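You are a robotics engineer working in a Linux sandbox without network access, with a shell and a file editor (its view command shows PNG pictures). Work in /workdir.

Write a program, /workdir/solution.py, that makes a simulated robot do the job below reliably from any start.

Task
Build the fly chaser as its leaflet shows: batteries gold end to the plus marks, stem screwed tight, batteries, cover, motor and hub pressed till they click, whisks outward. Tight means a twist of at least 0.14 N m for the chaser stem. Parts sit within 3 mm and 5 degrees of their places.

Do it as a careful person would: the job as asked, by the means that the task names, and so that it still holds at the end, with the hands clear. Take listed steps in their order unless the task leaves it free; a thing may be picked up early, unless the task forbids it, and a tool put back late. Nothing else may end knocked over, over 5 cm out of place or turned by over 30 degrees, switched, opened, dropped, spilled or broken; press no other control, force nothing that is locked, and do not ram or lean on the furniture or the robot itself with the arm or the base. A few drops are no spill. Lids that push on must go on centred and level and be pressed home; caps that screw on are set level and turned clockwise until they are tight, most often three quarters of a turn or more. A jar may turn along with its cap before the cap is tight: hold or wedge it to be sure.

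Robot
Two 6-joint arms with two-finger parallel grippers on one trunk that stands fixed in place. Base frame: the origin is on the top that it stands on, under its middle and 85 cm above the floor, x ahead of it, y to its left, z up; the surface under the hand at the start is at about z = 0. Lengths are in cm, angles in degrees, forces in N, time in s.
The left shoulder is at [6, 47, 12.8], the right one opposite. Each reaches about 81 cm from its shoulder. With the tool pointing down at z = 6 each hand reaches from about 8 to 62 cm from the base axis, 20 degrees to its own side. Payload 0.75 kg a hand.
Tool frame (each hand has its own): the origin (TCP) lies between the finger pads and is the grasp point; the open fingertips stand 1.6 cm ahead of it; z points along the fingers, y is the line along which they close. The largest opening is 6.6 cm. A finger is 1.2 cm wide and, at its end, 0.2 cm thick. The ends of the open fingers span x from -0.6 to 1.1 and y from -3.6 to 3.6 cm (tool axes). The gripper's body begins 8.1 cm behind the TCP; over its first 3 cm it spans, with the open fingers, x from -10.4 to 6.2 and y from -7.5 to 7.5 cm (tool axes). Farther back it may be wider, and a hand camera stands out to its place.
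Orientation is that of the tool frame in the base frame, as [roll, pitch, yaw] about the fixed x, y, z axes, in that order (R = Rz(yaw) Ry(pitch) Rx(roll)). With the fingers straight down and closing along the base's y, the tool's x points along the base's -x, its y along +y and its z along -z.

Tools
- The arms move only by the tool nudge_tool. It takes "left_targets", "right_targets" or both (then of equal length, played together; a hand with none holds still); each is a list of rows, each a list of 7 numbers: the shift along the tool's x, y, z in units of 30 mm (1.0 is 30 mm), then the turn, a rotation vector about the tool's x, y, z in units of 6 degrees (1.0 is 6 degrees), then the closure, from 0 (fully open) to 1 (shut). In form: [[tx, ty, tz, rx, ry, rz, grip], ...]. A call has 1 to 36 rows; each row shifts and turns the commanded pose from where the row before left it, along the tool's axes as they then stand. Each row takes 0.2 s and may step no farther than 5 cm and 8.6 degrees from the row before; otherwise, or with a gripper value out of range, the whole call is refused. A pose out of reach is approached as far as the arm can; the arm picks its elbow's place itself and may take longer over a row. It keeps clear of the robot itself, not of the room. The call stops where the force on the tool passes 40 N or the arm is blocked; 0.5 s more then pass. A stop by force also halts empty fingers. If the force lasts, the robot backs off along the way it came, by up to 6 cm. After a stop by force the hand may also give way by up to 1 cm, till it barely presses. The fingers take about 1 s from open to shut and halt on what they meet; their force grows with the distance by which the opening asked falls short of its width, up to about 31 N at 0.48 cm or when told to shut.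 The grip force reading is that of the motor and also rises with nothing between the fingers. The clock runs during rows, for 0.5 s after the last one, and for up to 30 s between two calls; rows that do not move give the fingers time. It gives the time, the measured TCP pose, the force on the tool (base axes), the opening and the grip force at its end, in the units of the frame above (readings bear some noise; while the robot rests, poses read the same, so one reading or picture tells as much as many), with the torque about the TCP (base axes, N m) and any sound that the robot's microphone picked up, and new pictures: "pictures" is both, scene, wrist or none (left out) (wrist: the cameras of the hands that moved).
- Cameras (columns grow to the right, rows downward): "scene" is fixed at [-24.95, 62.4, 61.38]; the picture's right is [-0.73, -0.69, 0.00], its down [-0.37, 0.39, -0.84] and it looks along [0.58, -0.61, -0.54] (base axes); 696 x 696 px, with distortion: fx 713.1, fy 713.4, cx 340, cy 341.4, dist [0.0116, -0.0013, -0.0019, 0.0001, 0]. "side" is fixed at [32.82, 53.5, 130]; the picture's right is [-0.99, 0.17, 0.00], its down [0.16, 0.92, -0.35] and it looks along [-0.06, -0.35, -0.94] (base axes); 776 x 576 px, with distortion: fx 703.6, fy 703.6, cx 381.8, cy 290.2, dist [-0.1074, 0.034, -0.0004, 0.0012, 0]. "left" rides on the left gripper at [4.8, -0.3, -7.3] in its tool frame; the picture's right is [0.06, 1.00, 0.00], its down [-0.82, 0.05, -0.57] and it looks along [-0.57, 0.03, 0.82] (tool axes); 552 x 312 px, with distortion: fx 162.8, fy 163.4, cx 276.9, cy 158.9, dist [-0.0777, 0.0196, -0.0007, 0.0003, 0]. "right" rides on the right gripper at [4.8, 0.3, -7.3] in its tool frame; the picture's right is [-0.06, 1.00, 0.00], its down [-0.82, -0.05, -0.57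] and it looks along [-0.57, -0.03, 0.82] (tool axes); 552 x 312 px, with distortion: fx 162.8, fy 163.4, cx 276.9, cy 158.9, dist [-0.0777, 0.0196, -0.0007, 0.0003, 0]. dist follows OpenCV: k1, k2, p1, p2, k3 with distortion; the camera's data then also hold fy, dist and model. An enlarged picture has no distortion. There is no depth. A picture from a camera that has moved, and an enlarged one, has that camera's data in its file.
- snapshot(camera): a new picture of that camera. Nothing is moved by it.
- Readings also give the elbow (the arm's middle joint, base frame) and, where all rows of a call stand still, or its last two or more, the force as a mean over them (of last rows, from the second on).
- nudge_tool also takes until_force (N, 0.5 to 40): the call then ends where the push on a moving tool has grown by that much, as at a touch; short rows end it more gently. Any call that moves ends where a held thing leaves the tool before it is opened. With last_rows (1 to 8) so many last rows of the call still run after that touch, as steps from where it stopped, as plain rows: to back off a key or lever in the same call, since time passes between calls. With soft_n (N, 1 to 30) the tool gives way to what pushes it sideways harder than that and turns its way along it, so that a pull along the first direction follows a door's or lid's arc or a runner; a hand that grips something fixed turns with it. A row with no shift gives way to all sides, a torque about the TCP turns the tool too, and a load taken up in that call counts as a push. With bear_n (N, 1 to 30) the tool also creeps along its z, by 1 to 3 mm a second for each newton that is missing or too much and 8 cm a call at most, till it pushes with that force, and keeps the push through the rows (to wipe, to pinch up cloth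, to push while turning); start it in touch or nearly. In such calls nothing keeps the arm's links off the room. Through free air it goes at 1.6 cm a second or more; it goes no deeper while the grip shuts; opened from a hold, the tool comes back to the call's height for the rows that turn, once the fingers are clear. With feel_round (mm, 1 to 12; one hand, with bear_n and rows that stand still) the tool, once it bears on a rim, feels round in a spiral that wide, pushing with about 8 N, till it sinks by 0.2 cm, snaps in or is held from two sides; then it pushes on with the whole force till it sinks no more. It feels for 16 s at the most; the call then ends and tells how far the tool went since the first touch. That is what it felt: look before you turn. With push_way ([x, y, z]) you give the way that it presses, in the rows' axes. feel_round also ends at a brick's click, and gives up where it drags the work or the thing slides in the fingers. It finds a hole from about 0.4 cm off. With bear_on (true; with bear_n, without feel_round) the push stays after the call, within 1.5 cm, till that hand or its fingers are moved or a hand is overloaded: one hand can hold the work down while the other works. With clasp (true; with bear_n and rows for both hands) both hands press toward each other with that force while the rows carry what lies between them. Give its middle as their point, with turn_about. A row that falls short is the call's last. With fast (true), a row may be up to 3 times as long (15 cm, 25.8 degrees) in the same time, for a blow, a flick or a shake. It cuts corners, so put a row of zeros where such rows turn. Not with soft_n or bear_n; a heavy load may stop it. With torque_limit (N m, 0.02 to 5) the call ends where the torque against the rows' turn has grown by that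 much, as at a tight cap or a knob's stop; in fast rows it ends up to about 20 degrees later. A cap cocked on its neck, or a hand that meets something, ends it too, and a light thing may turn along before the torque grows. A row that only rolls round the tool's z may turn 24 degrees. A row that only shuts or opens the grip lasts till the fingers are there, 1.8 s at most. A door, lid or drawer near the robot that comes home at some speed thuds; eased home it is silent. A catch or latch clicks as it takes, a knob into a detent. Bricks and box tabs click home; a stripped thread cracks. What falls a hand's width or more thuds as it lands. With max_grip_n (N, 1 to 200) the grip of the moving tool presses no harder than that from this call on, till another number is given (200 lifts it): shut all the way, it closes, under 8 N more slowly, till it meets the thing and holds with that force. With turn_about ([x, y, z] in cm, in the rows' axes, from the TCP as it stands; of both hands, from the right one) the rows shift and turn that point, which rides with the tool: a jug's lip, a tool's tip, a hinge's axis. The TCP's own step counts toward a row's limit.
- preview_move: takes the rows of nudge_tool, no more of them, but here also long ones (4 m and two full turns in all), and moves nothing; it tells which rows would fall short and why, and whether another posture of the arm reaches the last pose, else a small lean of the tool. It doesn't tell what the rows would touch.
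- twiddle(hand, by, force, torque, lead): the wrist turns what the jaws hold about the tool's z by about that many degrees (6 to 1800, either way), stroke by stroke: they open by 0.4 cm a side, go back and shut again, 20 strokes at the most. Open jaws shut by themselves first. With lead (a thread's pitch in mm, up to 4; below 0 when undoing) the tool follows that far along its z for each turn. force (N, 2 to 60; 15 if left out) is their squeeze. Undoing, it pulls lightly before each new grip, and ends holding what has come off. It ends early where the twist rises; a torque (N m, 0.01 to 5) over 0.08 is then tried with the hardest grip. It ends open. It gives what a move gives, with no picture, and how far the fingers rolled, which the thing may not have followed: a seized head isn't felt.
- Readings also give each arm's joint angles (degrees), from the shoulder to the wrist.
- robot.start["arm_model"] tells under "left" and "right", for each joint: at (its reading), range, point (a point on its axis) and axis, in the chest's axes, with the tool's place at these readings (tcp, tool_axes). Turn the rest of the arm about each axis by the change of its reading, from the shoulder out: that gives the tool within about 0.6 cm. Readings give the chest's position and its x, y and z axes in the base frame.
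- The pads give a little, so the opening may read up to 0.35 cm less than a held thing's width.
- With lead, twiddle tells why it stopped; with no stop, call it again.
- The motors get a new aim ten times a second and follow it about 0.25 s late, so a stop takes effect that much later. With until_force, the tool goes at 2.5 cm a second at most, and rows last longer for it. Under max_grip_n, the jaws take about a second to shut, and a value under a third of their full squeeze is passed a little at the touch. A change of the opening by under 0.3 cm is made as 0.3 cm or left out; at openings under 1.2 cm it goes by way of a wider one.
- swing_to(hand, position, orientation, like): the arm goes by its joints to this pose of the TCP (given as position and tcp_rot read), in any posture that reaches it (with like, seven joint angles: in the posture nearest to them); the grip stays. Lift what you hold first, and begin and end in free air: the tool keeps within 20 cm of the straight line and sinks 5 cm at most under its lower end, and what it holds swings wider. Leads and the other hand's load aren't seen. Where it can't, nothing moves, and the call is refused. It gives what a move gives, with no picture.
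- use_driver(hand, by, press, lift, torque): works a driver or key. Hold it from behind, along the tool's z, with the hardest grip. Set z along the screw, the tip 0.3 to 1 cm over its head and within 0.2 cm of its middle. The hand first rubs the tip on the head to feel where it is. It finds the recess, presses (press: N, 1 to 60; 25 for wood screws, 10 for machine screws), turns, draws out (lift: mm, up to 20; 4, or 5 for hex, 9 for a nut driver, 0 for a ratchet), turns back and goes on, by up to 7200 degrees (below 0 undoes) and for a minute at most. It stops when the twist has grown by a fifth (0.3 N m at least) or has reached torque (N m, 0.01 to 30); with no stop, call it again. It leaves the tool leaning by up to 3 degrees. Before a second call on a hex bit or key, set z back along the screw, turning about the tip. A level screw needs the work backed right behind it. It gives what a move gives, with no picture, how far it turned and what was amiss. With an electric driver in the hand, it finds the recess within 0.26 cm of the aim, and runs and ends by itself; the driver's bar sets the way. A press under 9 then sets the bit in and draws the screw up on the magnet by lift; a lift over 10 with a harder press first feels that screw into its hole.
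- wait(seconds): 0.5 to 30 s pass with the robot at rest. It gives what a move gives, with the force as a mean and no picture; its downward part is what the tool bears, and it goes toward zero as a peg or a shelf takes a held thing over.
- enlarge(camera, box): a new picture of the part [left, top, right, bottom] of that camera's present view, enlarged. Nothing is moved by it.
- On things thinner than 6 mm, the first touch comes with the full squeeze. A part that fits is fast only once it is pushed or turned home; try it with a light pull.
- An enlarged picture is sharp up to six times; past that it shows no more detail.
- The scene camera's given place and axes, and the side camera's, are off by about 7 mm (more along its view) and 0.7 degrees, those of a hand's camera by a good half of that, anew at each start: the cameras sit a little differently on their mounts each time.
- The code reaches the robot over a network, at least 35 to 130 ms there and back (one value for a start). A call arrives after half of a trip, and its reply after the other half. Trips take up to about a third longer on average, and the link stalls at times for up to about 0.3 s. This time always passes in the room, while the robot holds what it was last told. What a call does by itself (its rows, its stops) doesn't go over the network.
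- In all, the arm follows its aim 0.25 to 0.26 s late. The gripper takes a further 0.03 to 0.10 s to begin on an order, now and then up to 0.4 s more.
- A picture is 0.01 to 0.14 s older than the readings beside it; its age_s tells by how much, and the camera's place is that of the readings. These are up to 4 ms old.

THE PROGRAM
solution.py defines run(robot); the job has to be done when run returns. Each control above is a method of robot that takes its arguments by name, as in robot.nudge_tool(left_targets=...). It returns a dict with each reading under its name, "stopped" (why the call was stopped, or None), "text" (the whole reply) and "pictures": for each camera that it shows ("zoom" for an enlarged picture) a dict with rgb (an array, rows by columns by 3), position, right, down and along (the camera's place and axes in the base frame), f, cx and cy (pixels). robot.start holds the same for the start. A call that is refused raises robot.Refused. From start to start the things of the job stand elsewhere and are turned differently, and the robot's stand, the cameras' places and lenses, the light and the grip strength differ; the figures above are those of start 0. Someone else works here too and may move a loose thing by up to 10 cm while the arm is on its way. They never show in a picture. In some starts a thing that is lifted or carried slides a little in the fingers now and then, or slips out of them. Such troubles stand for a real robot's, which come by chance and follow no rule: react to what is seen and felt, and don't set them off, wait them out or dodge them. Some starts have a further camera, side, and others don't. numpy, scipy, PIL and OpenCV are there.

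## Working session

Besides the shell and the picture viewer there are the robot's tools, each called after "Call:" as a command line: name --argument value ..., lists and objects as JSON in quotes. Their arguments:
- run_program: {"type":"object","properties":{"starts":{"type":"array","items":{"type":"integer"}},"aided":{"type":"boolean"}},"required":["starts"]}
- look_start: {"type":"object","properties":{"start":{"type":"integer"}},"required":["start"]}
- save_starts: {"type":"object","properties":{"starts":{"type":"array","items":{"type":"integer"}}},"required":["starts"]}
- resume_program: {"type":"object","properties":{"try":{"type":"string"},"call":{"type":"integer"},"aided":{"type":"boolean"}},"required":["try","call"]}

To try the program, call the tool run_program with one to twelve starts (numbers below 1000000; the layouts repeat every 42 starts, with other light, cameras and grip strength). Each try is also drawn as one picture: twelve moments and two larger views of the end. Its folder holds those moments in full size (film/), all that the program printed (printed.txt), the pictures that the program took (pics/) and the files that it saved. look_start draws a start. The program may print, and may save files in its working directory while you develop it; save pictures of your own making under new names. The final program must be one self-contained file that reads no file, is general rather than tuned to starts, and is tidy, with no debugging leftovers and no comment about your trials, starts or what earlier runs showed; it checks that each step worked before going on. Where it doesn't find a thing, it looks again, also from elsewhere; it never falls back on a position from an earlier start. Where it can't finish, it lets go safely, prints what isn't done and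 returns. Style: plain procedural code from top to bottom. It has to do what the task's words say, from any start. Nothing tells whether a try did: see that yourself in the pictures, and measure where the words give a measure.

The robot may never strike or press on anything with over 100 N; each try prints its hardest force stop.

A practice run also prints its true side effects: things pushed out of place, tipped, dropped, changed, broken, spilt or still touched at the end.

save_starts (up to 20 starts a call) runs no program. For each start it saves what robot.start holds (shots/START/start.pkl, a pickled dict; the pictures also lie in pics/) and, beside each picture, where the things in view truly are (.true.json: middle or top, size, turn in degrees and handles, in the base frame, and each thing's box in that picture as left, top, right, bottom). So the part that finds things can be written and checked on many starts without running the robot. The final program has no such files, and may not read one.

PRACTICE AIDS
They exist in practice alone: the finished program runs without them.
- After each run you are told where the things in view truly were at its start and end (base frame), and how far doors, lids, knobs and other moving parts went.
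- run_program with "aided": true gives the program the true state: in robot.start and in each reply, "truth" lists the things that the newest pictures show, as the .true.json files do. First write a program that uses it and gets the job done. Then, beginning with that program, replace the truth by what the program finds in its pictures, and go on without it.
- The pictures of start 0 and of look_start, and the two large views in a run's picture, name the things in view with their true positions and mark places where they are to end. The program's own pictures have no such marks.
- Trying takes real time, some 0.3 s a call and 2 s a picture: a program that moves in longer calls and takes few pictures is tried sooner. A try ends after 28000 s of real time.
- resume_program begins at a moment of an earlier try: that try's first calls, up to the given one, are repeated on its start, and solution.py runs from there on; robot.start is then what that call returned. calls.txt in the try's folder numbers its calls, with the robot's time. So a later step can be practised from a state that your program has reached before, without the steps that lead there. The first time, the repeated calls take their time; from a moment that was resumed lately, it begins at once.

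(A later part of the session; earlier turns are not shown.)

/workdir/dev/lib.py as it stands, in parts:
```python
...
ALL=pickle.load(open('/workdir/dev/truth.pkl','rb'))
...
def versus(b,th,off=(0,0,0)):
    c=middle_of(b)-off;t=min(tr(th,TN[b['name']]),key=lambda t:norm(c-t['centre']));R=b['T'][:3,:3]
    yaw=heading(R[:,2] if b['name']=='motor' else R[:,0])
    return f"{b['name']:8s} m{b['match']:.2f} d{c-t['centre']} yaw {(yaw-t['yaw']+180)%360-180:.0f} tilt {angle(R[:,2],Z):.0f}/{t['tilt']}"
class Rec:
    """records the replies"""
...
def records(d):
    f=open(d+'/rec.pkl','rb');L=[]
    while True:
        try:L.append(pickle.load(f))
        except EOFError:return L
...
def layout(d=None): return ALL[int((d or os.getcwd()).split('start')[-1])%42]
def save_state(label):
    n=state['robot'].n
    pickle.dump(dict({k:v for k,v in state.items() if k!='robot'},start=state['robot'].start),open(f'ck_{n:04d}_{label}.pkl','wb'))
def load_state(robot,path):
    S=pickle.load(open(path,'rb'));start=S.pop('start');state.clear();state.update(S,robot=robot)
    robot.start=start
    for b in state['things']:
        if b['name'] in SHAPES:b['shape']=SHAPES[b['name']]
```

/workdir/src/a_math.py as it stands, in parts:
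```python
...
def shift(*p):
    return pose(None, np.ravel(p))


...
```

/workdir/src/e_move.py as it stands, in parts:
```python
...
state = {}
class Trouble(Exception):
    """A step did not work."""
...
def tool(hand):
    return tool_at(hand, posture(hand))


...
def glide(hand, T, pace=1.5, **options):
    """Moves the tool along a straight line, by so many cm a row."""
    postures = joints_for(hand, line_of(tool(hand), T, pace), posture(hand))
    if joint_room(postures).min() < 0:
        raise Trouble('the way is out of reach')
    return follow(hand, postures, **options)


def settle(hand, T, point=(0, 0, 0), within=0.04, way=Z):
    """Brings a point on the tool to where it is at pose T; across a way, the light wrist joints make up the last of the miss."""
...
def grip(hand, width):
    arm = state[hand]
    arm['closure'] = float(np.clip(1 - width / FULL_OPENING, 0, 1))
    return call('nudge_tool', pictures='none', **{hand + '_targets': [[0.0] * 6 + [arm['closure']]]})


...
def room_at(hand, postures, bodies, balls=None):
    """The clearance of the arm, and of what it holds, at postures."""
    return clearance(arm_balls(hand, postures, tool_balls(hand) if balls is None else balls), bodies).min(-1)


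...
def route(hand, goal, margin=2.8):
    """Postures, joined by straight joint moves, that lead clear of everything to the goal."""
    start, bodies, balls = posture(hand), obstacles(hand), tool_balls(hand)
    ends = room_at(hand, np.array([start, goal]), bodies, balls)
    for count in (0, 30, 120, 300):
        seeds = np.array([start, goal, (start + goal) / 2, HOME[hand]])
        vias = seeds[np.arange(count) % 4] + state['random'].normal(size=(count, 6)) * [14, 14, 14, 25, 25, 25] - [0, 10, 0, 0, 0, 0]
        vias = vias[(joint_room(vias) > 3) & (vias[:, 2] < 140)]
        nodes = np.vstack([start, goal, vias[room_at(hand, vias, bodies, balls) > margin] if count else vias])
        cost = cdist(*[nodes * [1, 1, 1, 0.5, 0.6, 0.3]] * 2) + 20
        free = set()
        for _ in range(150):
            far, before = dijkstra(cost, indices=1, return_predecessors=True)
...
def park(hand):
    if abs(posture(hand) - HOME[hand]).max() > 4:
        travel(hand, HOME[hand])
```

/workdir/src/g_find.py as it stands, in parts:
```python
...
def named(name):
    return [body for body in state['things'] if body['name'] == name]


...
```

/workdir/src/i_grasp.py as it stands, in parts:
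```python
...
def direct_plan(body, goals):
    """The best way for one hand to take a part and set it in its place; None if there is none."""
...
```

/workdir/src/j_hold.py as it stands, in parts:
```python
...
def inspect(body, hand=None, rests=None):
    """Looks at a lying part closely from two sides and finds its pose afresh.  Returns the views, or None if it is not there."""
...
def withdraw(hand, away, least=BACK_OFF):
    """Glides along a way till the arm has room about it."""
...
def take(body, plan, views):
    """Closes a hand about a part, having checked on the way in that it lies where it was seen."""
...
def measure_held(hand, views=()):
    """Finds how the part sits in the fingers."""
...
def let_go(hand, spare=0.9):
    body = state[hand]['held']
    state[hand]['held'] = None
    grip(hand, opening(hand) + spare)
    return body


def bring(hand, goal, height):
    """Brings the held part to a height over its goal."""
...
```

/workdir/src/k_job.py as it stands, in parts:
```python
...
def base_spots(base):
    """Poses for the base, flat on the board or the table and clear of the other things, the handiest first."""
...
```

```bash
cd /workdir; cat src/h_room.py src/i_grasp.py src/j_hold.py src/k_job.py
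```

```text
# ---------------------------------------------------------------------------
# Getting to know the table: survey, calibration and the things that stand about
# ---------------------------------------------------------------------------

# Places of the tool for the survey: x, y toward the hand's own side, z, and how far it leans forward.
SURVEY = dict(left=[(18, 33, 25, 0), (33, 36, 27, 15), (25, 28, 31, 50), (35, 15, 26, 15), (18, 10, 25, 0)],
              right=[(18, 20, 25, 0), (33, 22, 27, 15), (25, 8, 31, 50), (35, 3, 26, 15), (18, -1, 25, 0)])


def zone(x, y, z, T=np.eye(4)):
    """A box that the arms keep out of."""
    return dict(name='zone', shape=make_shape([(HIDDEN, box(x, y, z))]), T=T)


def wide_views(hand):
    """Two pictures that cover what the camera sees above the fingers."""
    return [picture(hand, (column, 0), 150) for column in (150, 402)]


def survey():
    views = []
    for hand in HANDS:
        park(OTHER[hand])
        for x, y, z, lean in SURVEY[hand]:
            T = pose(rot(-lean * Y) @ DOWN, (x, y * np.sign(SHOULDER[hand][1]), z))
            postures = joints_for(hand, np.array([shift(-0.5 * up, 0, up) @ T for up in (0, 4, 8, 12)]))
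            postures = postures[joint_room(postures) > 3]
            for joints in postures[room_at(hand, postures, obstacles(hand)) > 3][:1]:
                travel(hand, joints)
                views += wide_views(hand)
    return views


def circle_base(base):
    """Close-ups of the base from postures that differ as much as they can."""
    views, weights = [], [2, 2, 2, 1, 1, 0.7]
    for hand in HANDS[::-1]:
        park(OTHER[hand])
        used = [posture(hand)]
        for _ in range(6):
            postures = viewpoints(hand, middle_of(base), (21, 33), (40, 90))[0]
            novelty = cdist(postures * weights, np.array(used) * weights).min(1)
            used.append(postures[np.argmax(np.minimum(novelty, 90) - 0.15 * effort(hand, postures))])
            travel(hand, used[-1])
            views += [close_up(hand, corners_of(base), 3.5), picture(hand)]
    return views[::2], views[1::2]


def find_furniture(views, name, point, radius, yaws):
    """Looks for a big thing that stands level on the table within a radius of a point."""
    poses = [pose(rot(yaw * Z), (*point[:2], 0)) for yaw in yaws]
    views = best_views(views, apply(poses[0], SHAPES[name]['skin'][:, :3]), 6)
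    body = make_body(name, max(search(views, SHAPES[name], poses, disc_of(radius, 0.7), 0.8), key=lambda guess: guess[0])[1])
    return body if refine(views, body, 14, ((2, 2, 0.1), (0.3, 0.3, 4))) > 0.3 else None


def calibrate(views):
    """Finds the joints' offsets, the base and the board.  Returns all the views that were used."""
    bases = [base for view in views for base in islice(candidates([view], 'base'), 1)]
    if not bases:
        raise Trouble('the base is not in sight')
    base = max(bases, key=lambda body: body['proof'])
    close, wide = circle_base(base)
    sightings = [s for view in close for s in sighting(view, base, 6)]
    if min(sum(s['hand'] == hand for s in sightings) for hand in HANDS) < 4:
        raise Trouble('the base did not show in enough pictures')
    solve_offsets(sightings, [base])
    for view in views + close + wide:
        place_view(view)
    wood = cv2.blur(paint_map(views, WOOD), (int(62 / CELL), int(23 / CELL)), borderType=cv2.BORDER_CONSTANT)
    board = find_furniture(views, 'board', GROUND.reshape(-1, 3)[wood.argmax()], 4, range(-6, 7, 2))
    if board is None:
        raise Trouble('the board is not in sight')
    sightings = [s for view in close for s in sighting(view, base, 0)] + [s for view in wide + views for s in sighting(view, board, 1)]
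    misfits = solve_offsets(sightings, [base, board])
    print('cal',len(sightings),misfits.round(0),state['left']['offsets'],state['right']['offsets'])
    if min(sum(s['hand'] == hand and s['body'] is base and m < 8 for s, m in zip(sightings, misfits)) for hand in HANDS) < 4:
        raise Trouble('the sightings of the base do not agree')
    state['things'] += [board, base]
    return [place_view(view) for view in views + wide]


def furnish(views):
    """Adds what stands behind the board, and keeps the arms high beyond its ends and where nothing was made out."""
    board = named('board')[0]['T']
    things = [zone((-13, 3), (43, 90), (0, 11), board), zone((3, 50), (51, 90), (0, 30), board),
              zone((8, 40), (-80, -33), (0, 10), board), zone((17, 40), (-80, -33), (0, 19), board)]
    for name, x, y, radius, yaw, unseen in (('leaflet', 26, -10, 8, 9, ((13, 40), (-35, 14), (0, 27))),
                                            ('scale', 27, 22, 10, 20, ((13, 45), (10, 35), (0, 21))),
                                            ('printer', 26, 41, 5, 6, ((9, 40), (33, 51), (0, 11)))):
        body = find_furniture(views, name, apply(board, (x, y, 0)), radius, np.linspace(-yaw, yaw, 7))
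        things.append(zone(*unseen, board) if body is None else body)
    return things


# ---------------------------------------------------------------------------
# Choosing grasps
# ---------------------------------------------------------------------------

def grasps(points, toward, closing, width, beyond, tilts=(0,), cost=0.0, seats=False):
    """A family of grasps about points of a part: the fingers come toward them, leaning by the tilts about the line
    that they close along, and their tips reach beyond them, or less far at a cost."""
    poses, costs = [], []
    for (k, point), tilt, less, side in product(enumerate(points), tilts, (0, 0.3, 0.6), BOTH):
        z, lean = rot(tilt * closing) @ toward, np.radians(abs(tilt))
        R = frames(np.cross(side * closing, z), z)
        depth = (beyond - less - 0.6 * np.sin(lean)) / np.cos(lean)
        if depth > 0.1 and beyond - less > 0.35:
            poses.append(pose(R, point) @ shift(-0.2, 0, min(depth, beyond + 0.2) - 1.58))
            costs.append(cost + 1.5 * k + 4 * less + abs(tilt) / 10)
    return dict(poses=np.array(poses), costs=np.array(costs), width=width, seats=seats)


SOME_TILTS, ALL_TILTS = (0, 12, -12, 24, -24), (0, 12, -12, 24, -24, 36, -36, 48, -48)
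GRASPS = dict(
    base=[grasps([(HOLDER_X + 3.27, 0, 3.6)], -Z, X, 0.28, 0.7, seats=True)],
    battery=[grasps([(0, 0, 0)], -Z, Y, 1.44, 0.8, SOME_TILTS, seats=True),
             grasps([(1.7, 0, 0), (-1.7, 0, 0), (0, 0, 0)], -Z, Y, 1.44, 0.8, ALL_TILTS, 3)] + [
        grasps([(1.8 * k, 0, 0)], -k * X, Y, 1.44, 0.7, SOME_TILTS, 5) for k in BOTH],
    cover=[grasps([(0, 0, 3.3)], -Z, Y, 1.32, 0.75, SOME_TILTS + (36, -36), seats=True)] + [
        grasps([(0, 3.27 * k, 0.8)], Z, Y, 0.2, 0.8, ALL_TILTS, 5) for k in BOTH] + [
        grasps([(1.3 * k, 0, 3.3)], -k * X, Y, 1.32, 0.7, (0,), 5) for k in BOTH],
    stem=[grasps([(0, 0, 10.7)], -Z, Y, 2.18, 1.2, seats=True),
          grasps([(0, 0, 6), (0, 0, 4.5)], -X, Y, 2.18, 1.0, ALL_TILTS, 3)],
    motor=[grasps([(0, 0, 2.9)], -Z, Y, 3.4, 1.2, SOME_TILTS, seats=True),
           grasps([(0, 0, 1.2), (0, 0, 2.2)], -X, Y, 3.4, 1.0, ALL_TILTS, 3)],
    hub=[grasps([(0, 0, 0.85)], -Z, Y, 1.79, 0.65, SOME_TILTS, seats=True),
         grasps([(2.1, 0, 0.8)], Z, Y, 1.44, 0.6, SOME_TILTS, 3)] + [
        grasps([(2.1, 0, 0.8)], k * Y, Z, 1.59, 0.6, SOME_TILTS, 3) for k in BOTH] + [
        grasps([(2.1, 0, 0.8)], -X, closing, 1.5, 0.6, SOME_TILTS, 4) for closing in (Y, Z)],
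    whisk=[grasps([(0, 0, 0.85)], -Z, Y, 1.4, 0.65, SOME_TILTS + (36, -36), seats=True)] + [
        grasps([(3.5, 0, 1), (5, 0, 1), (7, 0, 1)], k * Y, Z, 0.18, 0.7, SOME_TILTS, 3) for k in BOTH] + [
        grasps([(3, 0, 1), (4.5, 0, 1)], k * Z, Y, 1.6, 0.7, SOME_TILTS, 5) for k in BOTH] + [
        grasps([(0, 0, -0.65)], Z, closing, 0.8, 0.5, SOME_TILTS, 3) for closing in (X, Y)])
ROUND = np.arange(0, 360, 12)
ALIKE = dict(base=hinge(2, [0]), battery=hinge(0, ROUND), cover=hinge(2, [0, 180]), stem=hinge(2, ROUND),
             motor=hinge(2, ROUND), hub=hinge(2, [0, 180]), whisk=hinge(2, [0]))
SPARE = (1.8, 0.8)
BACK_OFF = 5.0


def comfort(postures):
    """A cost for postures near the joints' stops or with the wrist straight or much twisted."""
    cost = np.maximum(18 - joint_room(postures), 0) / 4 + np.maximum(35 - abs(postures[..., 4]), 0) / 8
    cost += np.maximum(abs(postures[..., 3]) - 50, 0) / 25 + np.maximum(postures[..., 2] - 125, 0) / 5
    return np.where((joint_room(postures) > 2.5) & (abs(postures[..., 4]) > 12), cost, np.inf)


def work_costs(hand, poses, away, width, bodies, near=0.05):
    """The cost of bringing the tool to each of these poses from the way given, with the fingers so far open."""
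    postures = joints_for(hand, poses)
    cost, balls = comfort(postures), hand_balls(width)
    for far, finger_room, arm_room in ((0, near, 0.6), (BACK_OFF / 2, near, 0.6), (BACK_OFF, 0.5, 0.9)):
        ok = np.flatnonzero(np.isfinite(cost))
        back = poses[ok]
        back[:, :3, 3] += far * np.broadcast_to(away, (len(poses), 3))[ok]
        joints = joints_for(hand, back, postures[ok])
        cost[ok] += np.where(abs(joints - postures[ok]).max(1) < 35, comfort(joints) / 3, np.inf)
        joints, ok = joints[np.isfinite(cost[ok])], ok[np.isfinite(cost[ok])]
        if len(ok):
            room = clearance(arm_balls(hand, joints, balls), bodies)
            fingers, arm = room[:, :FINGERS].min(1), room[:, FINGERS:].min(1)
            tight = 6 * np.maximum(0.25 - fingers, 0) + np.maximum(2.5 - arm, 0)
            cost[ok] += np.where((fingers > finger_room) & (arm > arm_room), tight, np.inf)
    return cost


def pick_costs(hand, body, family):
    """For each grasp of a family, the least cost of taking a lying part with it, the tool's pose, and the opening."""
    poses = body['T'] @ ALIKE[body['name']][:, None] @ family['poses']
    flat = poses.reshape(-1, 4, 4)
    steep = np.flatnonzero((flat[:, 2, 2] < -0.6) & (abs(flat[:, 2, 1]) < 0.45))
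    costs, widths = np.full(len(flat), np.inf), np.zeros(len(flat))
    for extra, spare in enumerate(SPARE):
        width, tried = min(family['width'] + spare, FULL_OPENING), steep[np.isinf(costs[steep])]
        costs[tried] = work_costs(hand, flat[tried], -flat[tried, :3, 2], width, things_but(body))
        costs[tried] += 3 * extra + 10 * abs(flat[tried, 2, 1]) + state['random'].uniform(0, state['doubt'], len(tried))
        widths[tried] = width
    best = costs.reshape(poses.shape[:2]).argmin(0) * poses.shape[1] + np.arange(poses.shape[1])
    return costs[best], flat[best], widths[best]


def seat_costs(hand, body, goals, in_hands, width):
    """For each way of holding a part, the least cost of setting it at one of the goals, and that goal."""
    goals = (np.array(goals)[:, None] @ ALIKE[body['name']]).reshape(-1, 4, 4)
    poses = goals[:, None] @ np.linalg.inv(in_hands)
    flat = poses.reshape(-1, 4, 4)
    costs = np.full(len(flat), np.inf)
    level = np.flatnonzero((abs(flat[:, 2, 1]) < 0.2) & (flat[:, 2, 2] < -0.5))
    costs[level] = work_costs(hand, flat[level], Z, width + 0.5, things_but(body), -0.12) + 20 * abs(flat[level, 2, 1])
    costs[level] += abs(joints_for(hand, flat[level])[:, 5]) / 120
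    costs = costs.reshape(poses.shape[:2])
    return costs.min(0), goals[costs.argmin(0)]


def direct_plan(body, goals):
    """The best way for one hand to take a part and set it in its place; None if there is none."""
    plans = []
    for hand, family in product(HANDS, GRASPS[body['name']]):
        if family['seats']:
            costs, poses, widths = pick_costs(hand, body, family)
            ok = np.flatnonzero(np.isfinite(costs))
            if len(ok):
                costs[ok] += family['costs'][ok] + seat_costs(hand, body, goals, np.linalg.inv(family['poses'][ok]), family['width'])[0]
                k = costs.argmin()
                plans.append(dict(hand=hand, cost=costs[k], grasp=inv(body['T']) @ poses[k], open=widths[k], width=family['width']))
    return min((plan for plan in plans if np.isfinite(plan['cost'])), key=lambda plan: plan['cost'], default=None)


# ---------------------------------------------------------------------------
# Taking and holding parts
# ---------------------------------------------------------------------------

def viewers(point):
    """The hands, first the one whose shoulder is nearer to a point."""
    return sorted(HANDS, key=lambda hand: norm(SHOULDER[hand] - point))


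def inspect(body, hand=None, rests=None):
    """Looks at a lying part closely from two sides and finds its pose afresh.  Returns the views, or None if it is not there."""
    hand, views = hand or viewers(middle_of(body))[0], []
    park(OTHER[hand])
    grip(hand, FULL_OPENING)
    size = np.ptp(body['shape']['points'], axis=0).max()
    for _ in range(2):
        views.append(look_at(hand, skin_of(body), solid_things(body), views, (12 + 0.6 * size, 18 + 0.6 * size)))
    found = find_near(views, body['name'], middle_of(body), 2.0, rests or PARTS[body['name']]['rests'], body)
    if found is None or refine(views, found, 7, stands_for=body) < 0.42:
        return None
    body.update(found)
    return views


def approach(hand, T, away):
    """Travels to where the tool can glide to a pose against a way, as near to it as there is room for."""
    goal = joints_for(hand, T)
    postures = joints_for(hand, np.array([shift(far * away) @ T for far in BACK_OFF + np.arange(0, 9, 2)]), goal)
    postures = postures[np.cumprod((joint_room(postures) > 1) & (abs(postures - goal).max(1) < 60)) > 0]
    if not len(postures):
        raise Trouble('the place is out of reach')
    room = room_at(hand, postures, obstacles(hand))
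    travel(hand, postures[np.argmax(np.minimum(room, 2.2) - 0.03 * np.arange(len(room)))])


def withdraw(hand, away, least=BACK_OFF):
    """Glides along a way till the arm has room about it."""
    T = tool(hand)
    poses = np.array([shift(far * away) @ T for far in least + np.arange(-3, 9, 1.5)])
    postures = joints_for(hand, poses, posture(hand))
    keep = np.cumprod((joint_room(postures) > 1) & (abs(postures - posture(hand)).max(1) < 60)) > 0
    if keep.any():
        room = np.minimum(room_at(hand, postures[keep], obstacles(hand)), 2.2)
        glide(hand, poses[np.argmax(room - 0.03 * abs(np.arange(len(room)) - 2))], 1.2)


def take(body, plan, views):
    """Closes a hand about a part, having checked on the way in that it lies where it was seen."""
    hand = plan['hand']
    grip(hand, plan['open'])
    T = body['T'] @ plan['grasp']
    approach(hand, T, -T[:3, 2])
    glide(hand, T @ shift(-3 * Z))
    view = close_up(hand, skin_of(body), 1.0)
    check = dict(body)
    if refine([view], check, 24, (0.15, 1.5), body) < 0.35 or norm(gap(body['T'], check['T'])[:3]) > 0.6:
        raise Trouble(f"the {body['name']} is not where it was seen")
    print('   hover',round(check['match'],2),gap(body['T'],check['T']))
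    T = check['T'] @ plan['grasp']
    glide(hand, T @ shift(-1.2 * Z), 0.6)
    settle(hand, T @ shift(-1.2 * Z), within=0.08, way=T[:3, 2])
    glide(hand, T, 0.4)
    print('   at',gap(T,tool(hand)))
    grip(hand, 0)
    print('   shut',opening(hand),state['reading'][hand+'_grip_force'])
    if not -0.55 < opening(hand) - plan['width'] < 0.35:
        raise Trouble(f"the fingers missed the {body['name']}")
    body.update(in_hand=inv(tool(hand)) @ check['T'], width=plan['width'])
    state[hand]['held'] = body


def measure_held(hand, views=()):
    """Finds how the part sits in the fingers."""
    body, T = state[hand]['held'], tool(hand)
    views = [close_up(hand, skin_of(body), 0.8), *views]
    before = body['T']
    for reach in (30, 10):
        match = refine(views, body, reach, ((0.3, 0.1, 0.3), (2, 6, 2), T[:3, :3]))
    print('   held',round(match,2),gap(inv(T)@before,inv(T)@body['T']),np.sqrt(np.diag(body['cov'])))
    body['in_hand'] = inv(tool(hand)) @ body['T']
    return views


def let_go(hand, spare=0.9):
    body = state[hand]['held']
    state[hand]['held'] = None
    grip(hand, opening(hand) + spare)
    return body


def bring(hand, goal, height):
    """Brings the held part to a height over its goal."""
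    body = state[hand]['held']
    cost, goals = seat_costs(hand, body, [goal], body['in_hand'][None], body['width'])
    if np.isinf(cost[0]):
        raise Trouble(f"the {body['name']} cannot be set in place as it is held")
    approach(hand, shift(height * Z) @ goals[0] @ inv(body['in_hand']), Z)
    return goals[0]


# ---------------------------------------------------------------------------
# The job
# ---------------------------------------------------------------------------

def take_stock():
    fixed = [make_body('table', np.eye(4)), make_body('trunk', np.eye(4))]
    unknown = [zone((0, 90), 90, (0, 15)), zone((44, 90), 90, (0, 24)), zone((50, 90), 90, (0, 28))]
    state['things'] = fixed + unknown
    for hand in HANDS:
        park(hand)
        find_mount(hand)
    views = calibrate(survey())
    state['things'] += furnish(views)
    for name in ('whisk', 'whisk', 'battery', 'battery', 'motor', 'hub', 'cover', 'stem'):
        state['things'] += islice(candidates(views, name), 1)
    state['things'] = things_but(*unknown)


def base_spots(base):
    """Poses for the base, flat on the board or the table and clear of the other things, the handiest first."""
    board, others, spots = named('board')[0], solid_things(base), []
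    foot = np.c_[box(7.3, 4.5, (0, 0))[::2], np.zeros(4)]
    outline = np.linspace(foot, foot[[1, 3, 0, 2]], 6).reshape(-1, 4)
    for x, y, yaw in product(np.arange(13, 34, 1.0), np.arange(-12, 13, 1.5), (-90, 90, -70, 70, -110, 110)):
        T = pose(rot(yaw * Z), (x, y, 0))
        rim = carried(T, outline)
        if on_board(rim[:, :3], 0.3).all():
            T, rim = shift(BOARD_Z * Z) @ T, rim + [0, 0, BOARD_Z, 0]
        elif on_board(rim[:, :3], -1.0).any():
            continue
        room = clearance(rim + [0, 0, 1.0, 0], others, 7).min()
        cradles = clearance(rim + [0, 0, 0.95, 0], [board]).min() if T[2, 3] else 1
        reach = [norm((apply(T, STUD_X * X) - SHOULDER[hand])[:2]) for hand in HANDS]
        if room > 1.5 and cradles > 0.9:
            spots.append((7 - room + np.maximum(np.subtract(reach, 49), 0).sum() / 2 + abs(abs(yaw) - 90) / 20 + 0.3 * max(18 - x, 0), T))
    return sorted(spots, key=lambda spot: spot[0])
```

```bash
cd /workdir; cat dev/lib.py; cat solution.py; ls runs/018_start0 | head -30; cat runs/018_start0/printed.txt | tail -40
```

```text
"""dev helpers: loads the src modules"""
import glob,pickle,json,time,sys,os
for _f in sorted(glob.glob('/workdir/src/*.py')): exec(compile(open(_f).read(),_f,'exec'))
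np.set_printoptions(precision=2,suppress=True,linewidth=200)
_s=open('/workdir/dev/shapes_p.py').read()
exec(_s[_s.index('def mkview'):])
ALL=pickle.load(open('/workdir/dev/truth.pkl','rb'))
def undist(p):
    K=np.array([[p['f'],0,p['cx']],[0,p['fy'],p['cy']],[0,0,1]]);K2=K.copy();K2[1,1]=p['f']
    return {**p,'rgb':cv2.undistort(p['rgb'],K,np.array(p['dist']),None,K2)}
def start(s): return pickle.load(open(f'/workdir/shots/{s}/start.pkl','rb'))
def crop(v,P,r,n=480):
    px,d=project(v,P);k=n/2/(r*v['f']/d)
    M=np.array([[k,0,n/2-k*px[0]],[0,k,n/2-k*px[1]]])
    return dict(v,rgb=cv2.warpAffine(v['rgb'],M,(n,n),flags=cv2.INTER_CUBIC),f=v['f']*k,c=v['c']*k+M[:,2])
def rd_tool(h,r): return pose(Rotation.from_euler('xyz',r[h+'_tcp_rot'],degrees=True).as_matrix(),r[h+'_position'])
def rd_q(h,r): return np.delete(r[h+'_joint angles'],2)
def tr(things,name): return [t for t in things if t['name']==name]
def room_from_truth(th):
    B=[make_body('table',np.eye(4)),make_body('trunk',np.eye(4))]
    for n,k in(('board','small parts board'),('leaflet','fly chaser leaflet'),('scale','market dial scale')):
        for t in tr(th,k):B.append(make_body(n,pose(rot((t['yaw']+90)*Z),[*t['centre'][:2],0])))
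    B.append(make_body('printer',B[2]['T']@shift(26.1,41,0)))
    for t in tr(th,'chaser stem'):B.append(make_body('stem',shift(*t['centre'][:2],.8)))
    for t in tr(th,'fly chaser base'):B.append(make_body('base',pose(rot(t['yaw']*Z),[*t['centre'][:2],.8])))
    for t in tr(th,'battery cover'):B.append(make_body('cover',pose(rot(t['yaw']*Z),[*t['centre'][:2],.8])))
    return B
def plot(series,xl,yl,w=300,h=220,grid=(1,.5),line=False):
    im=np.full((h,w,3),255,np.uint8);f=lambda x,y:(int((x-xl[0])/(xl[1]-xl[0])*w),int(h-(y-yl[0])/(yl[1]-yl[0])*h))
    for x in np.arange(np.ceil(xl[0]/grid[0]),xl[1]/grid[0])*grid[0]:cv2.line(im,f(x,yl[0]),f(x,yl[1]),(120,)*3 if x==0 else(220,)*3)
    for y in np.arange(np.ceil(yl[0]/grid[1]),yl[1]/grid[1])*grid[1]:cv2.line(im,f(xl[0],y),f(xl[1],y),(120,)*3 if y==0 else(220,)*3)
    for (xs,ys),c in zip(series,[(255,0,0),(0,0,255),(0,160,0),(0,160,200),(200,0,200),(0,0,0)]*9):
        P=[f(x,y) for x,y in zip(xs,ys) if np.isfinite(x+y)]
        for p in P:cv2.circle(im,p,2,c,-1)
        if line and P:cv2.polylines(im,[np.array(P)],False,c)
    return cv2.rectangle(im,(0,0),(w-1,h-1),(0,0,0))
def pack(v): return {**{k:v[k] for k in('hand','joints','f','c','T')},'rgb':v['rgb'].round().clip(0,255).astype(np.uint8),'opening':float(2*v['hiders'][0]['shape']['points'][:,1][v['hiders'][0]['shape']['points'][:,1]>=0].min())}
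def unpack(v):
    v=dict(v,rgb=v['rgb'].astype(np.float32));v['hiders']=[dict(shape=make_shape(finger_solids(v['opening'],HIDDEN)),T=v['T']@inv(state[v['hand']]['mount']))];v['maps']={};v['open']=sight_map(v,[]);return v
def bgr(v): return v['rgb'][...,::-1].clip(0,255).astype(np.uint8)
def truth_of(s):
    A=ALL[s%42];return A
def offline(D):
    class R: pass
    r=R();r.start=dict(pictures=D['start']);begin(r)
    for h in HANDS: state[h]['mount']=state[h]['seat']=D['seat'][h]
TN=dict(base='fly chaser base',battery='chaser battery',cover='battery cover',stem='chaser stem',motor='motor head',hub='red rotor hub',whisk='pink fly whisk',board='small parts board',leaflet='fly chaser leaflet',scale='market dial scale')
def versus(b,th,off=(0,0,0)):
    c=middle_of(b)-off;t=min(tr(th,TN[b['name']]),key=lambda t:norm(c-t['centre']));R=b['T'][:3,:3]
    yaw=heading(R[:,2] if b['name']=='motor' else R[:,0])
    return f"{b['name']:8s} m{b['match']:.2f} d{c-t['centre']} yaw {(yaw-t['yaw']+180)%360-180:.0f} tilt {angle(R[:,2],Z):.0f}/{t['tilt']}"
class Rec:
    """records the replies"""
    def __init__(s,robot,n0=0):
        s.r=robot;s.start=robot.start;s.Refused=robot.Refused;s.n=n0;s.f=open('rec.pkl','wb');pickle.dump(('start',{},robot.start),s.f);s.f.flush()
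    def __getattr__(s,name):
        if name[0]=='_':raise AttributeError(name)
        def c(**k):
            s.n+=1
            try:r=getattr(s.r,name)(**k)
            except s.Refused as e:
                pickle.dump((name,k,str(e)),s.f);s.f.flush();raise
            pickle.dump((name,k,{**r,'pictures':{a:{**b,'rgb':cv2.imencode('.png',b['rgb'],[cv2.IMWRITE_PNG_COMPRESSION,1])[1]} for a,b in r['pictures'].items()}}),s.f);s.f.flush();return r
        return c
def records(d):
    f=open(d+'/rec.pkl','rb');L=[]
    while True:
        try:L.append(pickle.load(f))
        except EOFError:return L
class Diverged(BaseException):pass
class Replay:
    class Refused(Exception):pass
    def __init__(s,d,n=0):
        s.L=records(d);s.start=s.L[0][2];s.n=n
    def __getattr__(s,name):
        if name[0]=='_':raise AttributeError(name)
        def c(**k):
            s.n+=1
            if s.n>=len(s.L) or s.L[s.n][0]!=name:raise Diverged(f'call {s.n}: {name} vs {s.L[s.n][0] if s.n<len(s.L) else None}')
            r=s.L[s.n][2]
            if isinstance(r,str):raise s.Refused(r)
            return {**r,'pictures':{a:{**b,'rgb':cv2.imdecode(b['rgb'],-1)} for a,b in r['pictures'].items()}}
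        return c
def layout(d=None): return ALL[int((d or os.getcwd()).split('start')[-1])%42]
def save_state(label):
    n=state['robot'].n
    pickle.dump(dict({k:v for k,v in state.items() if k!='robot'},start=state['robot'].start),open(f'ck_{n:04d}_{label}.pkl','wb'))
def load_state(robot,path):
    S=pickle.load(open(path,'rb'));start=S.pop('start');state.clear();state.update(S,robot=robot)
    robot.start=start
    for b in state['things']:
        if b['name'] in SHAPES:b['shape']=SHAPES[b['name']]
exec(open('/workdir/dev/lib.py').read())
def run(robot):
    begin(Rec(robot));th=layout()
    take_stock();save_state('stock')
    for b in state['things']:
        if b['name'] in PARTS:print(versus(b,th))
    base=named('base')[0];S=base_spots(base);print([(round(c,1),T[:3,3],round(heading(T[:3,0]))) for c,T in S[:3]])
    V=inspect(base);print(versus(base,th))
    plan=direct_plan(base,[S[0][1]]);print(plan['hand'],plan['cost']);h=plan['hand']
    take(base,plan,V);withdraw(h,Z);measure_held(h)
    g=bring(h,S[0][1],0);measure_held(h);save_state('over')
    T=g@inv(base['in_hand']);glide(h,shift(0,0,1)@T);settle(h,shift(0,0,1)@T,within=.15)
    for z in(.6,.3,0,-.3,-.6):
        r=glide(h,shift(0,0,z)@T,.2);print(z,gap(T,tool(h))[:3],r[h+'_force'])
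    let_go(h);withdraw(h,Z);inspect(base,h);print(gap(g,base['T']));save_state('based')
calls.txt
ck_0100_stock.pkl
film
film.png
pics
printed.txt
rec.pkl
solution.py
whisk    m0.74 d[-0.32 -0.08  0.27] yaw 0 tilt 91/90
whisk    m0.87 d[-0.25  0.02  0.12] yaw 1 tilt 2/1
battery  m0.85 d[-0.29 -0.09  0.21] yaw 0 tilt 6/11
battery  m0.73 d[-0.36  0.07  0.2 ] yaw 2 tilt 4/6
motor    m0.75 d[-0.08 -0.    0.13] yaw 90 tilt 90/90
hub      m0.62 d[-0.04 -0.05  0.15] yaw 1 tilt 1/0
cover    m0.71 d[-0.01 -0.14  0.  ] yaw -180 tilt 0/0
stem     m0.64 d[-0.09 -0.01  0.1 ] yaw -83 tilt 0/0
[(np.float64(2.1), array([26. ,  6. ,  0.8]), -90), (np.float64(2.3), array([26. ,  4.5,  0.8]), -90), (np.float64(2.5), array([27. ,  6. ,  0.8]), -90)]
base     m0.78 d[-0.1  -0.05  0.04] yaw 0 tilt 2/2
left 0.8429128381254826
Traceback (most recent call last):
  File "solution.py", line 10, in run
    take(base,plan,V);withdraw(h,Z);measure_held(h)
    ~~~~^^^^^^^^^^^^^
  File "/workdir/src/j_hold.py", line 54, in take
    approach(hand, T, -T[:3, 2])
    ~~~~~~~~^^^^^^^^^^^^^^^^^^^^
  File "/workdir/src/j_hold.py", line 35, in approach
    travel(hand, postures[np.argmax(np.minimum(room, 2.2) - 0.03 * np.arange(len(room)))])
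    ~~~~~~^^^^^^^^^^^^^^^^^^^^^^^^^^^^^^^^^^^^^^^^^^^^^^^^^^^^^^^^^^^^^^^^^^^^^^^^^^^^^^^^
  File "/workdir/src/e_move.py", line 212, in travel
    if swing(hand, joints)['stopped']:
       ~~~~~^^^^^^^^^^^^^^
  File "/workdir/src/e_move.py", line 78, in swing
    reply = call('swing_to', hand=hand, position=T[:3, 3].tolist(), like=np.insert(command, 2, 0).tolist(),
  File "/workdir/src/e_move.py", line 57, in call
    reply = getattr(state['robot'], control)(**arguments)
  File "<string>", line 60, in c
Refused: it found no way there; nothing moved
```

```bash
cd /workdir; cat > dev/r1.py <<'E'
exec(open('/workdir/dev/lib.py').read())
L=records('runs/018_start0')
for i,(n,k,r) in enumerate(L[-14:],len(L)-14):
    if isinstance(r,str): print(i,n,k,r)
    else: print(i,n,{a:np.round(b,1) if not isinstance(b,str) else b for a,b in k.items()}, r.get('left_joint angles'), r.get('right_joint angles'), r.get('right_position'))
E
python dev/r1.py; python - <<'E'
exec(open('/workdir/dev/lib.py').read())
for t in ALL[0]: print({k:t[k] for k in t if k in('name','centre','yaw','tilt','size')})
E
```

```text
100 enlarge {'camera': 'left', 'box': array([  0,   0, 552, 312])} None None None
101 swing_to {'hand': 'left', 'position': array([28.2, 23.7, 26.7]), 'like': array([ 56.7, -23.3,   0. , 110.8, -18.2,  68.5,  76.9]), 'orientation': array([-160.5,   23.1, -158.9])} [57.0, -22.4, 0.0, 111.9, -18.3, 68.5, 77.4] [27.3, -28.3, 0.0, 101.9, -0.1, 105.4, 27.6] [23.93, -37.75, 30.52]
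102 swing_to {'hand': 'left', 'position': array([24.5, 37.9, 30.7]), 'like': array([ 28.6, -28.5,   0. , 101.8,  -2.6, 103.8,  29.5]), 'orientation': array([ 179.3,    3.8, -178.4])} [28.8, -27.9, 0.0, 102.8, -2.7, 103.6, 30.1] [27.3, -28.3, 0.0, 101.9, -0.1, 105.4, 27.6] [23.93, -37.75, 30.52]
103 nudge_tool {'pictures': 'none', 'right_targets': array([[0., 0., 0., 0., 0., 0., 0.]])} [28.8, -27.9, 0.0, 102.8, -2.6, 103.7, 30.0] [27.3, -28.3, 0.0, 101.9, -0.1, 105.4, 27.6] [23.93, -37.75, 30.52]
104 swing_to {'hand': 'right', 'position': array([ 26.6, -23.1,  24.5]), 'like': array([ 45.7, -16.5,   0. , 105.3,   5.9,  78.8,  28.8]), 'orientation': array([ 168.7,    7.9, -164.5])} [28.7, -28.0, 0.0, 102.7, -2.6, 103.7, 29.9] [45.4, -16.3, 0.0, 105.4, 5.8, 79.2, 28.7] [26.62, -23.29, 24.31]
105 swing_to {'hand': 'right', 'position': array([21.1, -9.1, 17.9]), 'like': array([ 63.8,  -4.8,   0. , 108.9,  11.8,  52.2,  29.7]), 'orientation': array([ 157.9,   13.9, -154. ])} [28.7, -28.0, 0.0, 102.7, -2.6, 103.7, 29.9] [63.5, -4.6, 0.0, 109.0, 11.6, 52.8, 29.5] [21.15, -9.4, 17.61]
106 wait {'seconds': np.float64(0.5)} [28.7, -28.0, 0.0, 102.6, -2.6, 103.7, 29.9] [63.5, -4.5, 0.0, 109.1, 11.8, 52.6, 29.5] [21.13, -9.35, 17.54]
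107 enlarge {'camera': 'right', 'box': array([163,  18, 409, 157])} None None None
108 swing_to {'hand': 'right', 'position': array([24.1,  1.1, 17.1]), 'like': array([ 74.4,  23.6,   0. ,  69.8, -13.6,  75.6, 140.3]), 'orientation': array([162.7,   0.5, 116.2])} [28.7, -28.0, 0.0, 102.6, -2.6, 103.7, 29.9] [74.1, 23.9, 0.0, 71.0, -13.3, 75.2, 139.9] [24.26, 0.77, 16.1]
109 wait {'seconds': np.float64(0.5)} [28.7, -28.0, 0.0, 102.5, -2.6, 103.7, 29.9] [74.1, 23.9, 0.0, 71.0, -13.3, 75.3, 140.0] [24.27, 0.79, 16.12]
110 enlarge {'camera': 'right', 'box': array([ 65,   0, 376, 176])} None None None
111 nudge_tool {'pictures': 'none', 'left_targets': array([[0. , 0. , 0. , 0. , 0. , 0. , 0.7]])} [28.7, -28.0, 0.0, 102.5, -2.8, 103.9, 29.8] [74.1, 23.9, 0.0, 70.9, -13.3, 75.3, 140.0] [24.26, 0.82, 16.14]
112 swing_to {'hand': 'left', 'position': array([30.2, 19.4, 28.4]), 'like': array([50.7,  0.3,  0. , 79. , -3.7, 97.7, 87.9]), 'orientation': array([-177.1,    3.7, -142.2])} [50.6, 0.6, 0.0, 80.0, -3.5, 97.9, 87.3] [74.1, 23.9, 0.0, 70.9, -13.3, 75.3, 140.0] [24.25, 0.82, 16.14]
113 swing_to {'hand': 'left', 'position': [22.670008624590814, -0.8009952966559465, 18.994946859272773], 'like': [72.53506878469742, 28.502821985110597, 0.0, 56.60503169677383, -4.46651579653459, 91.54761801678444, 145.67491353477382], 'orientation': [-174.43215740782918, -0.25748606957098735, -106.62156721687714]} it found no way there; nothing moved
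{'name': 'fly chaser base', 'centre': [23.0, -0.1, 2.8], 'size': [14.6, 9.0, 4.2], 'yaw': -18.0, 'tilt': 2}
{'name': 'pink fly whisk', 'centre': [33.4, 30.1, 2.0], 'size': [14.7, 2.8, 2.8], 'yaw': 146.0, 'tilt': 90}
{'name': 'pink fly whisk', 'centre': [40.5, 15.7, 2.3], 'size': [14.7, 2.8, 2.8], 'yaw': 116.0, 'tilt': 1}
{'name': 'chaser battery', 'centre': [23.0, 29.3, 1.5], 'size': [5.0, 1.4, 1.5], 'yaw': 61.0, 'tilt': 11}
{'name': 'chaser battery', 'centre': [48.8, 34.0, 0.7], 'size': [5.0, 1.4, 1.5], 'yaw': 117.0, 'tilt': 6}
{'name': 'battery cover', 'centre': [21.6, -14.0, 2.8], 'size': [7.5, 6.7, 3.9], 'yaw': -156.0, 'tilt': 0}
{'name': 'chaser stem', 'centre': [37.7, -14.0, 7.5], 'size': [2.2, 2.2, 13.4], 'yaw': 90.0, 'tilt': 0}
{'name': 'motor head', 'centre': [46.2, -15.2, 1.6], 'size': [3.4, 3.4, 5.7], 'yaw': 20.0, 'tilt': 90}
{'name': 'red rotor hub', 'centre': [29.5, -22.5, 1.6], 'size': [5.4, 1.8, 1.6], 'yaw': -155.0, 'tilt': 0}
{'name': 'market dial scale pan', 'centre': [58.4, 22.7, 20.3]}
{'name': 'small parts board', 'centre': [32.2, 1.0, 1.6], 'size': [62.0, 23.0, 3.1], 'yaw': -90.0, 'tilt': 0}
{'name': 'fly chaser leaflet', 'centre': [58.0, -9.5, 13.3], 'size': [42.0, 19.3, 26.5], 'yaw': -90.0, 'tilt': 0}
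{'name': 'market dial scale', 'centre': [58.0, 22.7, 8.5], 'size': [17.0, 16.7, 17.0], 'yaw': -94.0, 'tilt': 0}
{'name': 'cookie can lid', 'centre': [26.5, 38.5, 0.2], 'size': [8.7, 8.7, 0.4], 'yaw': 90.0, 'tilt': 0}
{'name': 'label printer print button', 'centre': [51.0, 39.5, 7.8]}
{'name': 'order card', 'centre': [28.0, -37.0, 0.0], 'size': [10.0, 14.0, 0.1], 'yaw': -90.0, 'tilt': 0}
```

View /workdir/runs/018_start0/film.png

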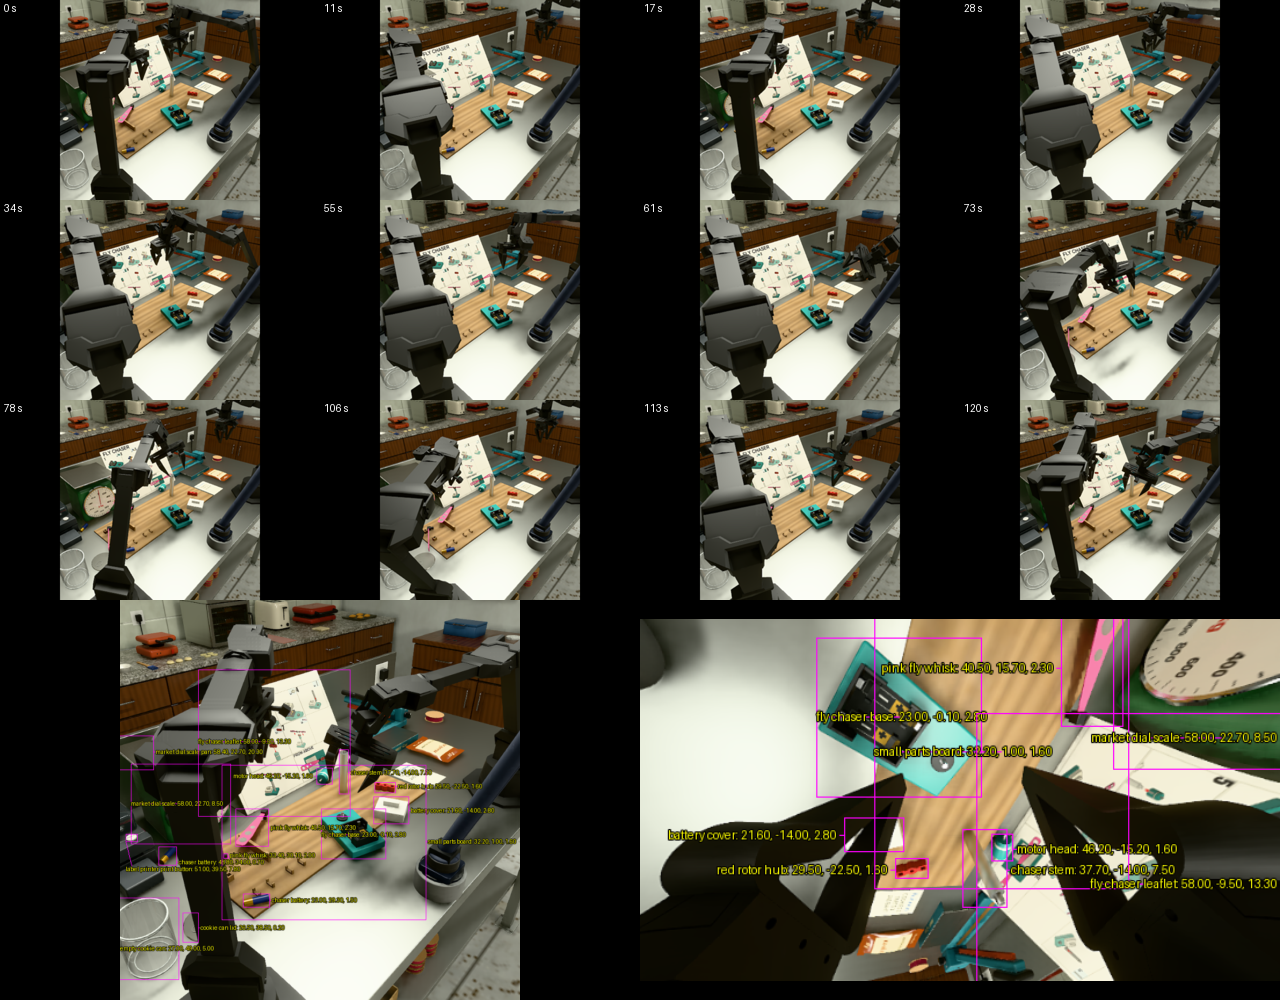

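```bash
cd /workdir; python - <<'E'
import re
p='src/e_move.py';s=open(p).read()
s=s.replace("""    ends = room_at(hand, np.array([start, goal]), bodies, balls)
    for count in (0, 30, 120, 300):""","""    ends = room_at(hand, np.array([start, goal]), bodies, balls)
    for count in (0, 30, 120, 300) if ends[1] > 0.2 else ():""")
s=s.replace("""    reply = getattr(state['robot'], control)(**arguments)
""","""    try:
        reply = getattr(state['robot'], control)(**arguments)
    except state['robot'].Refused as refusal:
        raise Trouble(f'the robot refused: {refusal}')
""")
open(p,'w').write(s)
p='src/j_hold.py';s=open(p).read()
s=s.replace("""    hand = plan['hand']
    grip(hand, plan['open'])""","""    hand = plan['hand']
    park(OTHER[hand])
    grip(hand, plan['open'])""")
open(p,'w').write(s)
E
cat >> dev/lib.py <<'E'
def resume(robot,path):
    n=int(os.path.basename(path).split('_')[1]);r=Rec(robot,n);now=robot.start;load_state(r,path if path[0]=='/' else '/workdir/runs/'+path)
    state['reading']=now if 'left_position' in now else state['reading']
def F(h): return state['reading'][h+'_force']
def sound(r):
    return [l for l in r['text'].split('\n') if any(w in l.lower() for w in('sound','heard','click','thud','crack'))]
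E
cat > solution.py <<'E'
exec(open('/workdir/dev/lib.py').read())
def run(robot):
    resume(robot,'018_start0/ck_0100_stock.pkl');th=layout()
    base=named('base')[0];S=base_spots(base)
    V=inspect(base);print(versus(base,th))
    plan=direct_plan(base,[S[0][1]]);print(plan['hand'],plan['cost']);h=plan['hand']
    take(base,plan,V);withdraw(h,Z);measure_held(h)
    g=bring(h,S[0][1],0);measure_held(h);save_state('over')
    T=g@inv(base['in_hand']);glide(h,shift(0,0,1)@T);settle(h,shift(0,0,1)@T,within=.15)
    for z in(.6,.3,0,-.3,-.6):
        r=glide(h,shift(0,0,z)@T,.2);print(z,gap(T,tool(h))[:3],r[h+'_force'])
    let_go(h);withdraw(h,Z);inspect(base,h);print(gap(g,base['T']));save_state('based')
E
```

```text
(no output)
```

Call:
resume_program --try "018_start0" --call 100 --aided true

```text
start 0: the program crashed; ended at 122 s after 26 calls; force stops 1, the hardest at 40 N; side effects: fly base is still touched; picture: runs/019_start0/film.png
truly, at the start (base frame, cm): fly chaser base middle [23.0, -0.1, 2.8], turned -18.0 degrees; pink fly whisk middle [33.4, 30.1, 2.0], turned 146.0 degrees; pink fly whisk middle [40.5, 15.7, 2.3], turned 116.0 degrees; chaser battery middle [23.0, 29.3, 1.5], turned 61.0 degrees; chaser battery middle [48.8, 34.0, 0.7], turned 117.0 degrees; battery cover middle [21.6, -14.0, 2.8], turned -156.0 degrees; chaser stem middle [37.7, -14.0, 7.5], turned 90.0 degrees; motor head middle [46.2, -15.2, 1.6], turned 20.0 degrees; red rotor hub middle [29.5, -22.5, 1.6], turned -155.0 degrees; market dial scale pan middle [58.4, 22.7, 20.3], slid to 0.0 (shut 0.0, open 1.6); small parts board middle [32.2, 1.0, 1.6], turned -90.0 degrees; fly chaser leaflet middle [58.0, -9.5, 13.3], turned -90.0 degrees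; market dial scale middle [58.0, 22.7, 8.5], turned -94.0 degrees; cookie can lid middle [26.5, 38.5, 0.2], turned 90.0 degrees; label printer print button middle [51.0, 39.5, 7.8], slid to -0.0 (shut 0.0, open 0.2); order card middle [28.0, -37.0, 0.0], turned -90.0 degrees
truly, at the end (base frame, cm): fly chaser base middle [23.6, 2.6, 3.1], turned -39.0 degrees; pink fly whisk middle [33.4, 30.1, 2.0], turned 146.0 degrees; pink fly whisk middle [40.5, 15.7, 2.3], turned 116.0 degrees; chaser battery middle [23.0, 29.4, 1.5], turned 61.0 degrees; chaser battery middle [48.8, 34.0, 0.7], turned 117.0 degrees; battery cover middle [21.6, -14.0, 2.8], turned -156.0 degrees; chaser stem middle [37.7, -13.9, 7.5], turned 90.0 degrees; motor head middle [46.2, -15.2, 1.6], turned 20.0 degrees; red rotor hub middle [29.5, -22.5, 1.6], turned -155.0 degrees; small parts board middle [32.2, 1.1, 1.6], turned -90.0 degrees; order card middle [28.0, -37.0, 0.0], turned -90.0 degrees; wafer rolls bag middle [31.9, -53.9, 1.3]; fly chaser leaflet middle [58.0, -9.5, 13.3], turned -90.0 degrees; cookie can lid middle [26.5, 38.5, 0.2], turned 90.0 degrees; impulse bag sealer press arm middle [55.0, -46.4, 13.2], turned to -24.0 degrees (shut -24.0, open 0.0); market dial scale middle [58.0, 22.7, 8.5], turned -94.0 degrees
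truly, parts that move: market dial scale pan slides from 0 (shut) to 16 (open) mm: 0 at the start, 0 to 0 on the way, 0 at the end; label printer print button slides from 0 (shut) to 2 (open) mm: -0 at the start, -0 to -0 on the way, -0 at the end; label printer roll cover turns from 0 (shut) to 100 (open) degrees: -0 at the start, -0 to -0 on the way, -0 at the end; impulse bag sealer press arm turns from -24 (shut) to 0 (open) degrees: -24 at the start, -24 to -24 on the way, -24 at the end; impulse bag sealer film dial turns from 0 (shut) to 90 (open) degrees: 0 at the start, 0 to 0 on the way, 0 at the end
base     m0.80 d[-0.1  -0.08  0.05] yaw 0 tilt 2/2
left 0.8380506589898187
   hover 0.77 [ 0.07  0.02 -0.04  0.1  -0.09  0.14]
   at [ 0.03  0.06  0.4   0.03 -0.01  0.13]
   shut 0.29 31.2
   held 0.71 [ 0.04 -0.01  0.03  0.66  0.21 -0.1 ] [0.01 0.01 0.02 0.24 0.22 0.08]
Traceback (most recent call last):
  File "solution.py", line 8, in run
    g=bring(h,S[0][1],0);measure_held(h);save_state('over')
  File "/workdir/src/j_hold.py", line 100, in bring
    approach(hand, shift(height * Z) @ goals[0] @ inv(body['in_hand']), Z)
    ~~~~~~~~^^^^^^^^^^^^^^^^^^^^^^^^^^^^^^^^^^^^^^^^^^^^^^^^^^^^^^^^^^^^^^
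  File "/workdir/src/j_hold.py", line 35, in approach
    travel(hand, postures[np.argmax(np.minimum(room, 2.2) - 0.03 * np.arange(len(room)))])
    ~~~~~~^^^^^^^^^^^^^^^^^^^^^^^^^^^^^^^^^^^^^^^^^^^^^^^^^^^^^^^^^^^^^^^^^^^^^^^^^^^^^^^^
  File "/workdir/src/e_move.py", line 216, in travel
    raise Trouble(f'the {hand} arm was stopped on its way')
<run_path>.Trouble: the left arm was stopped on its way
```

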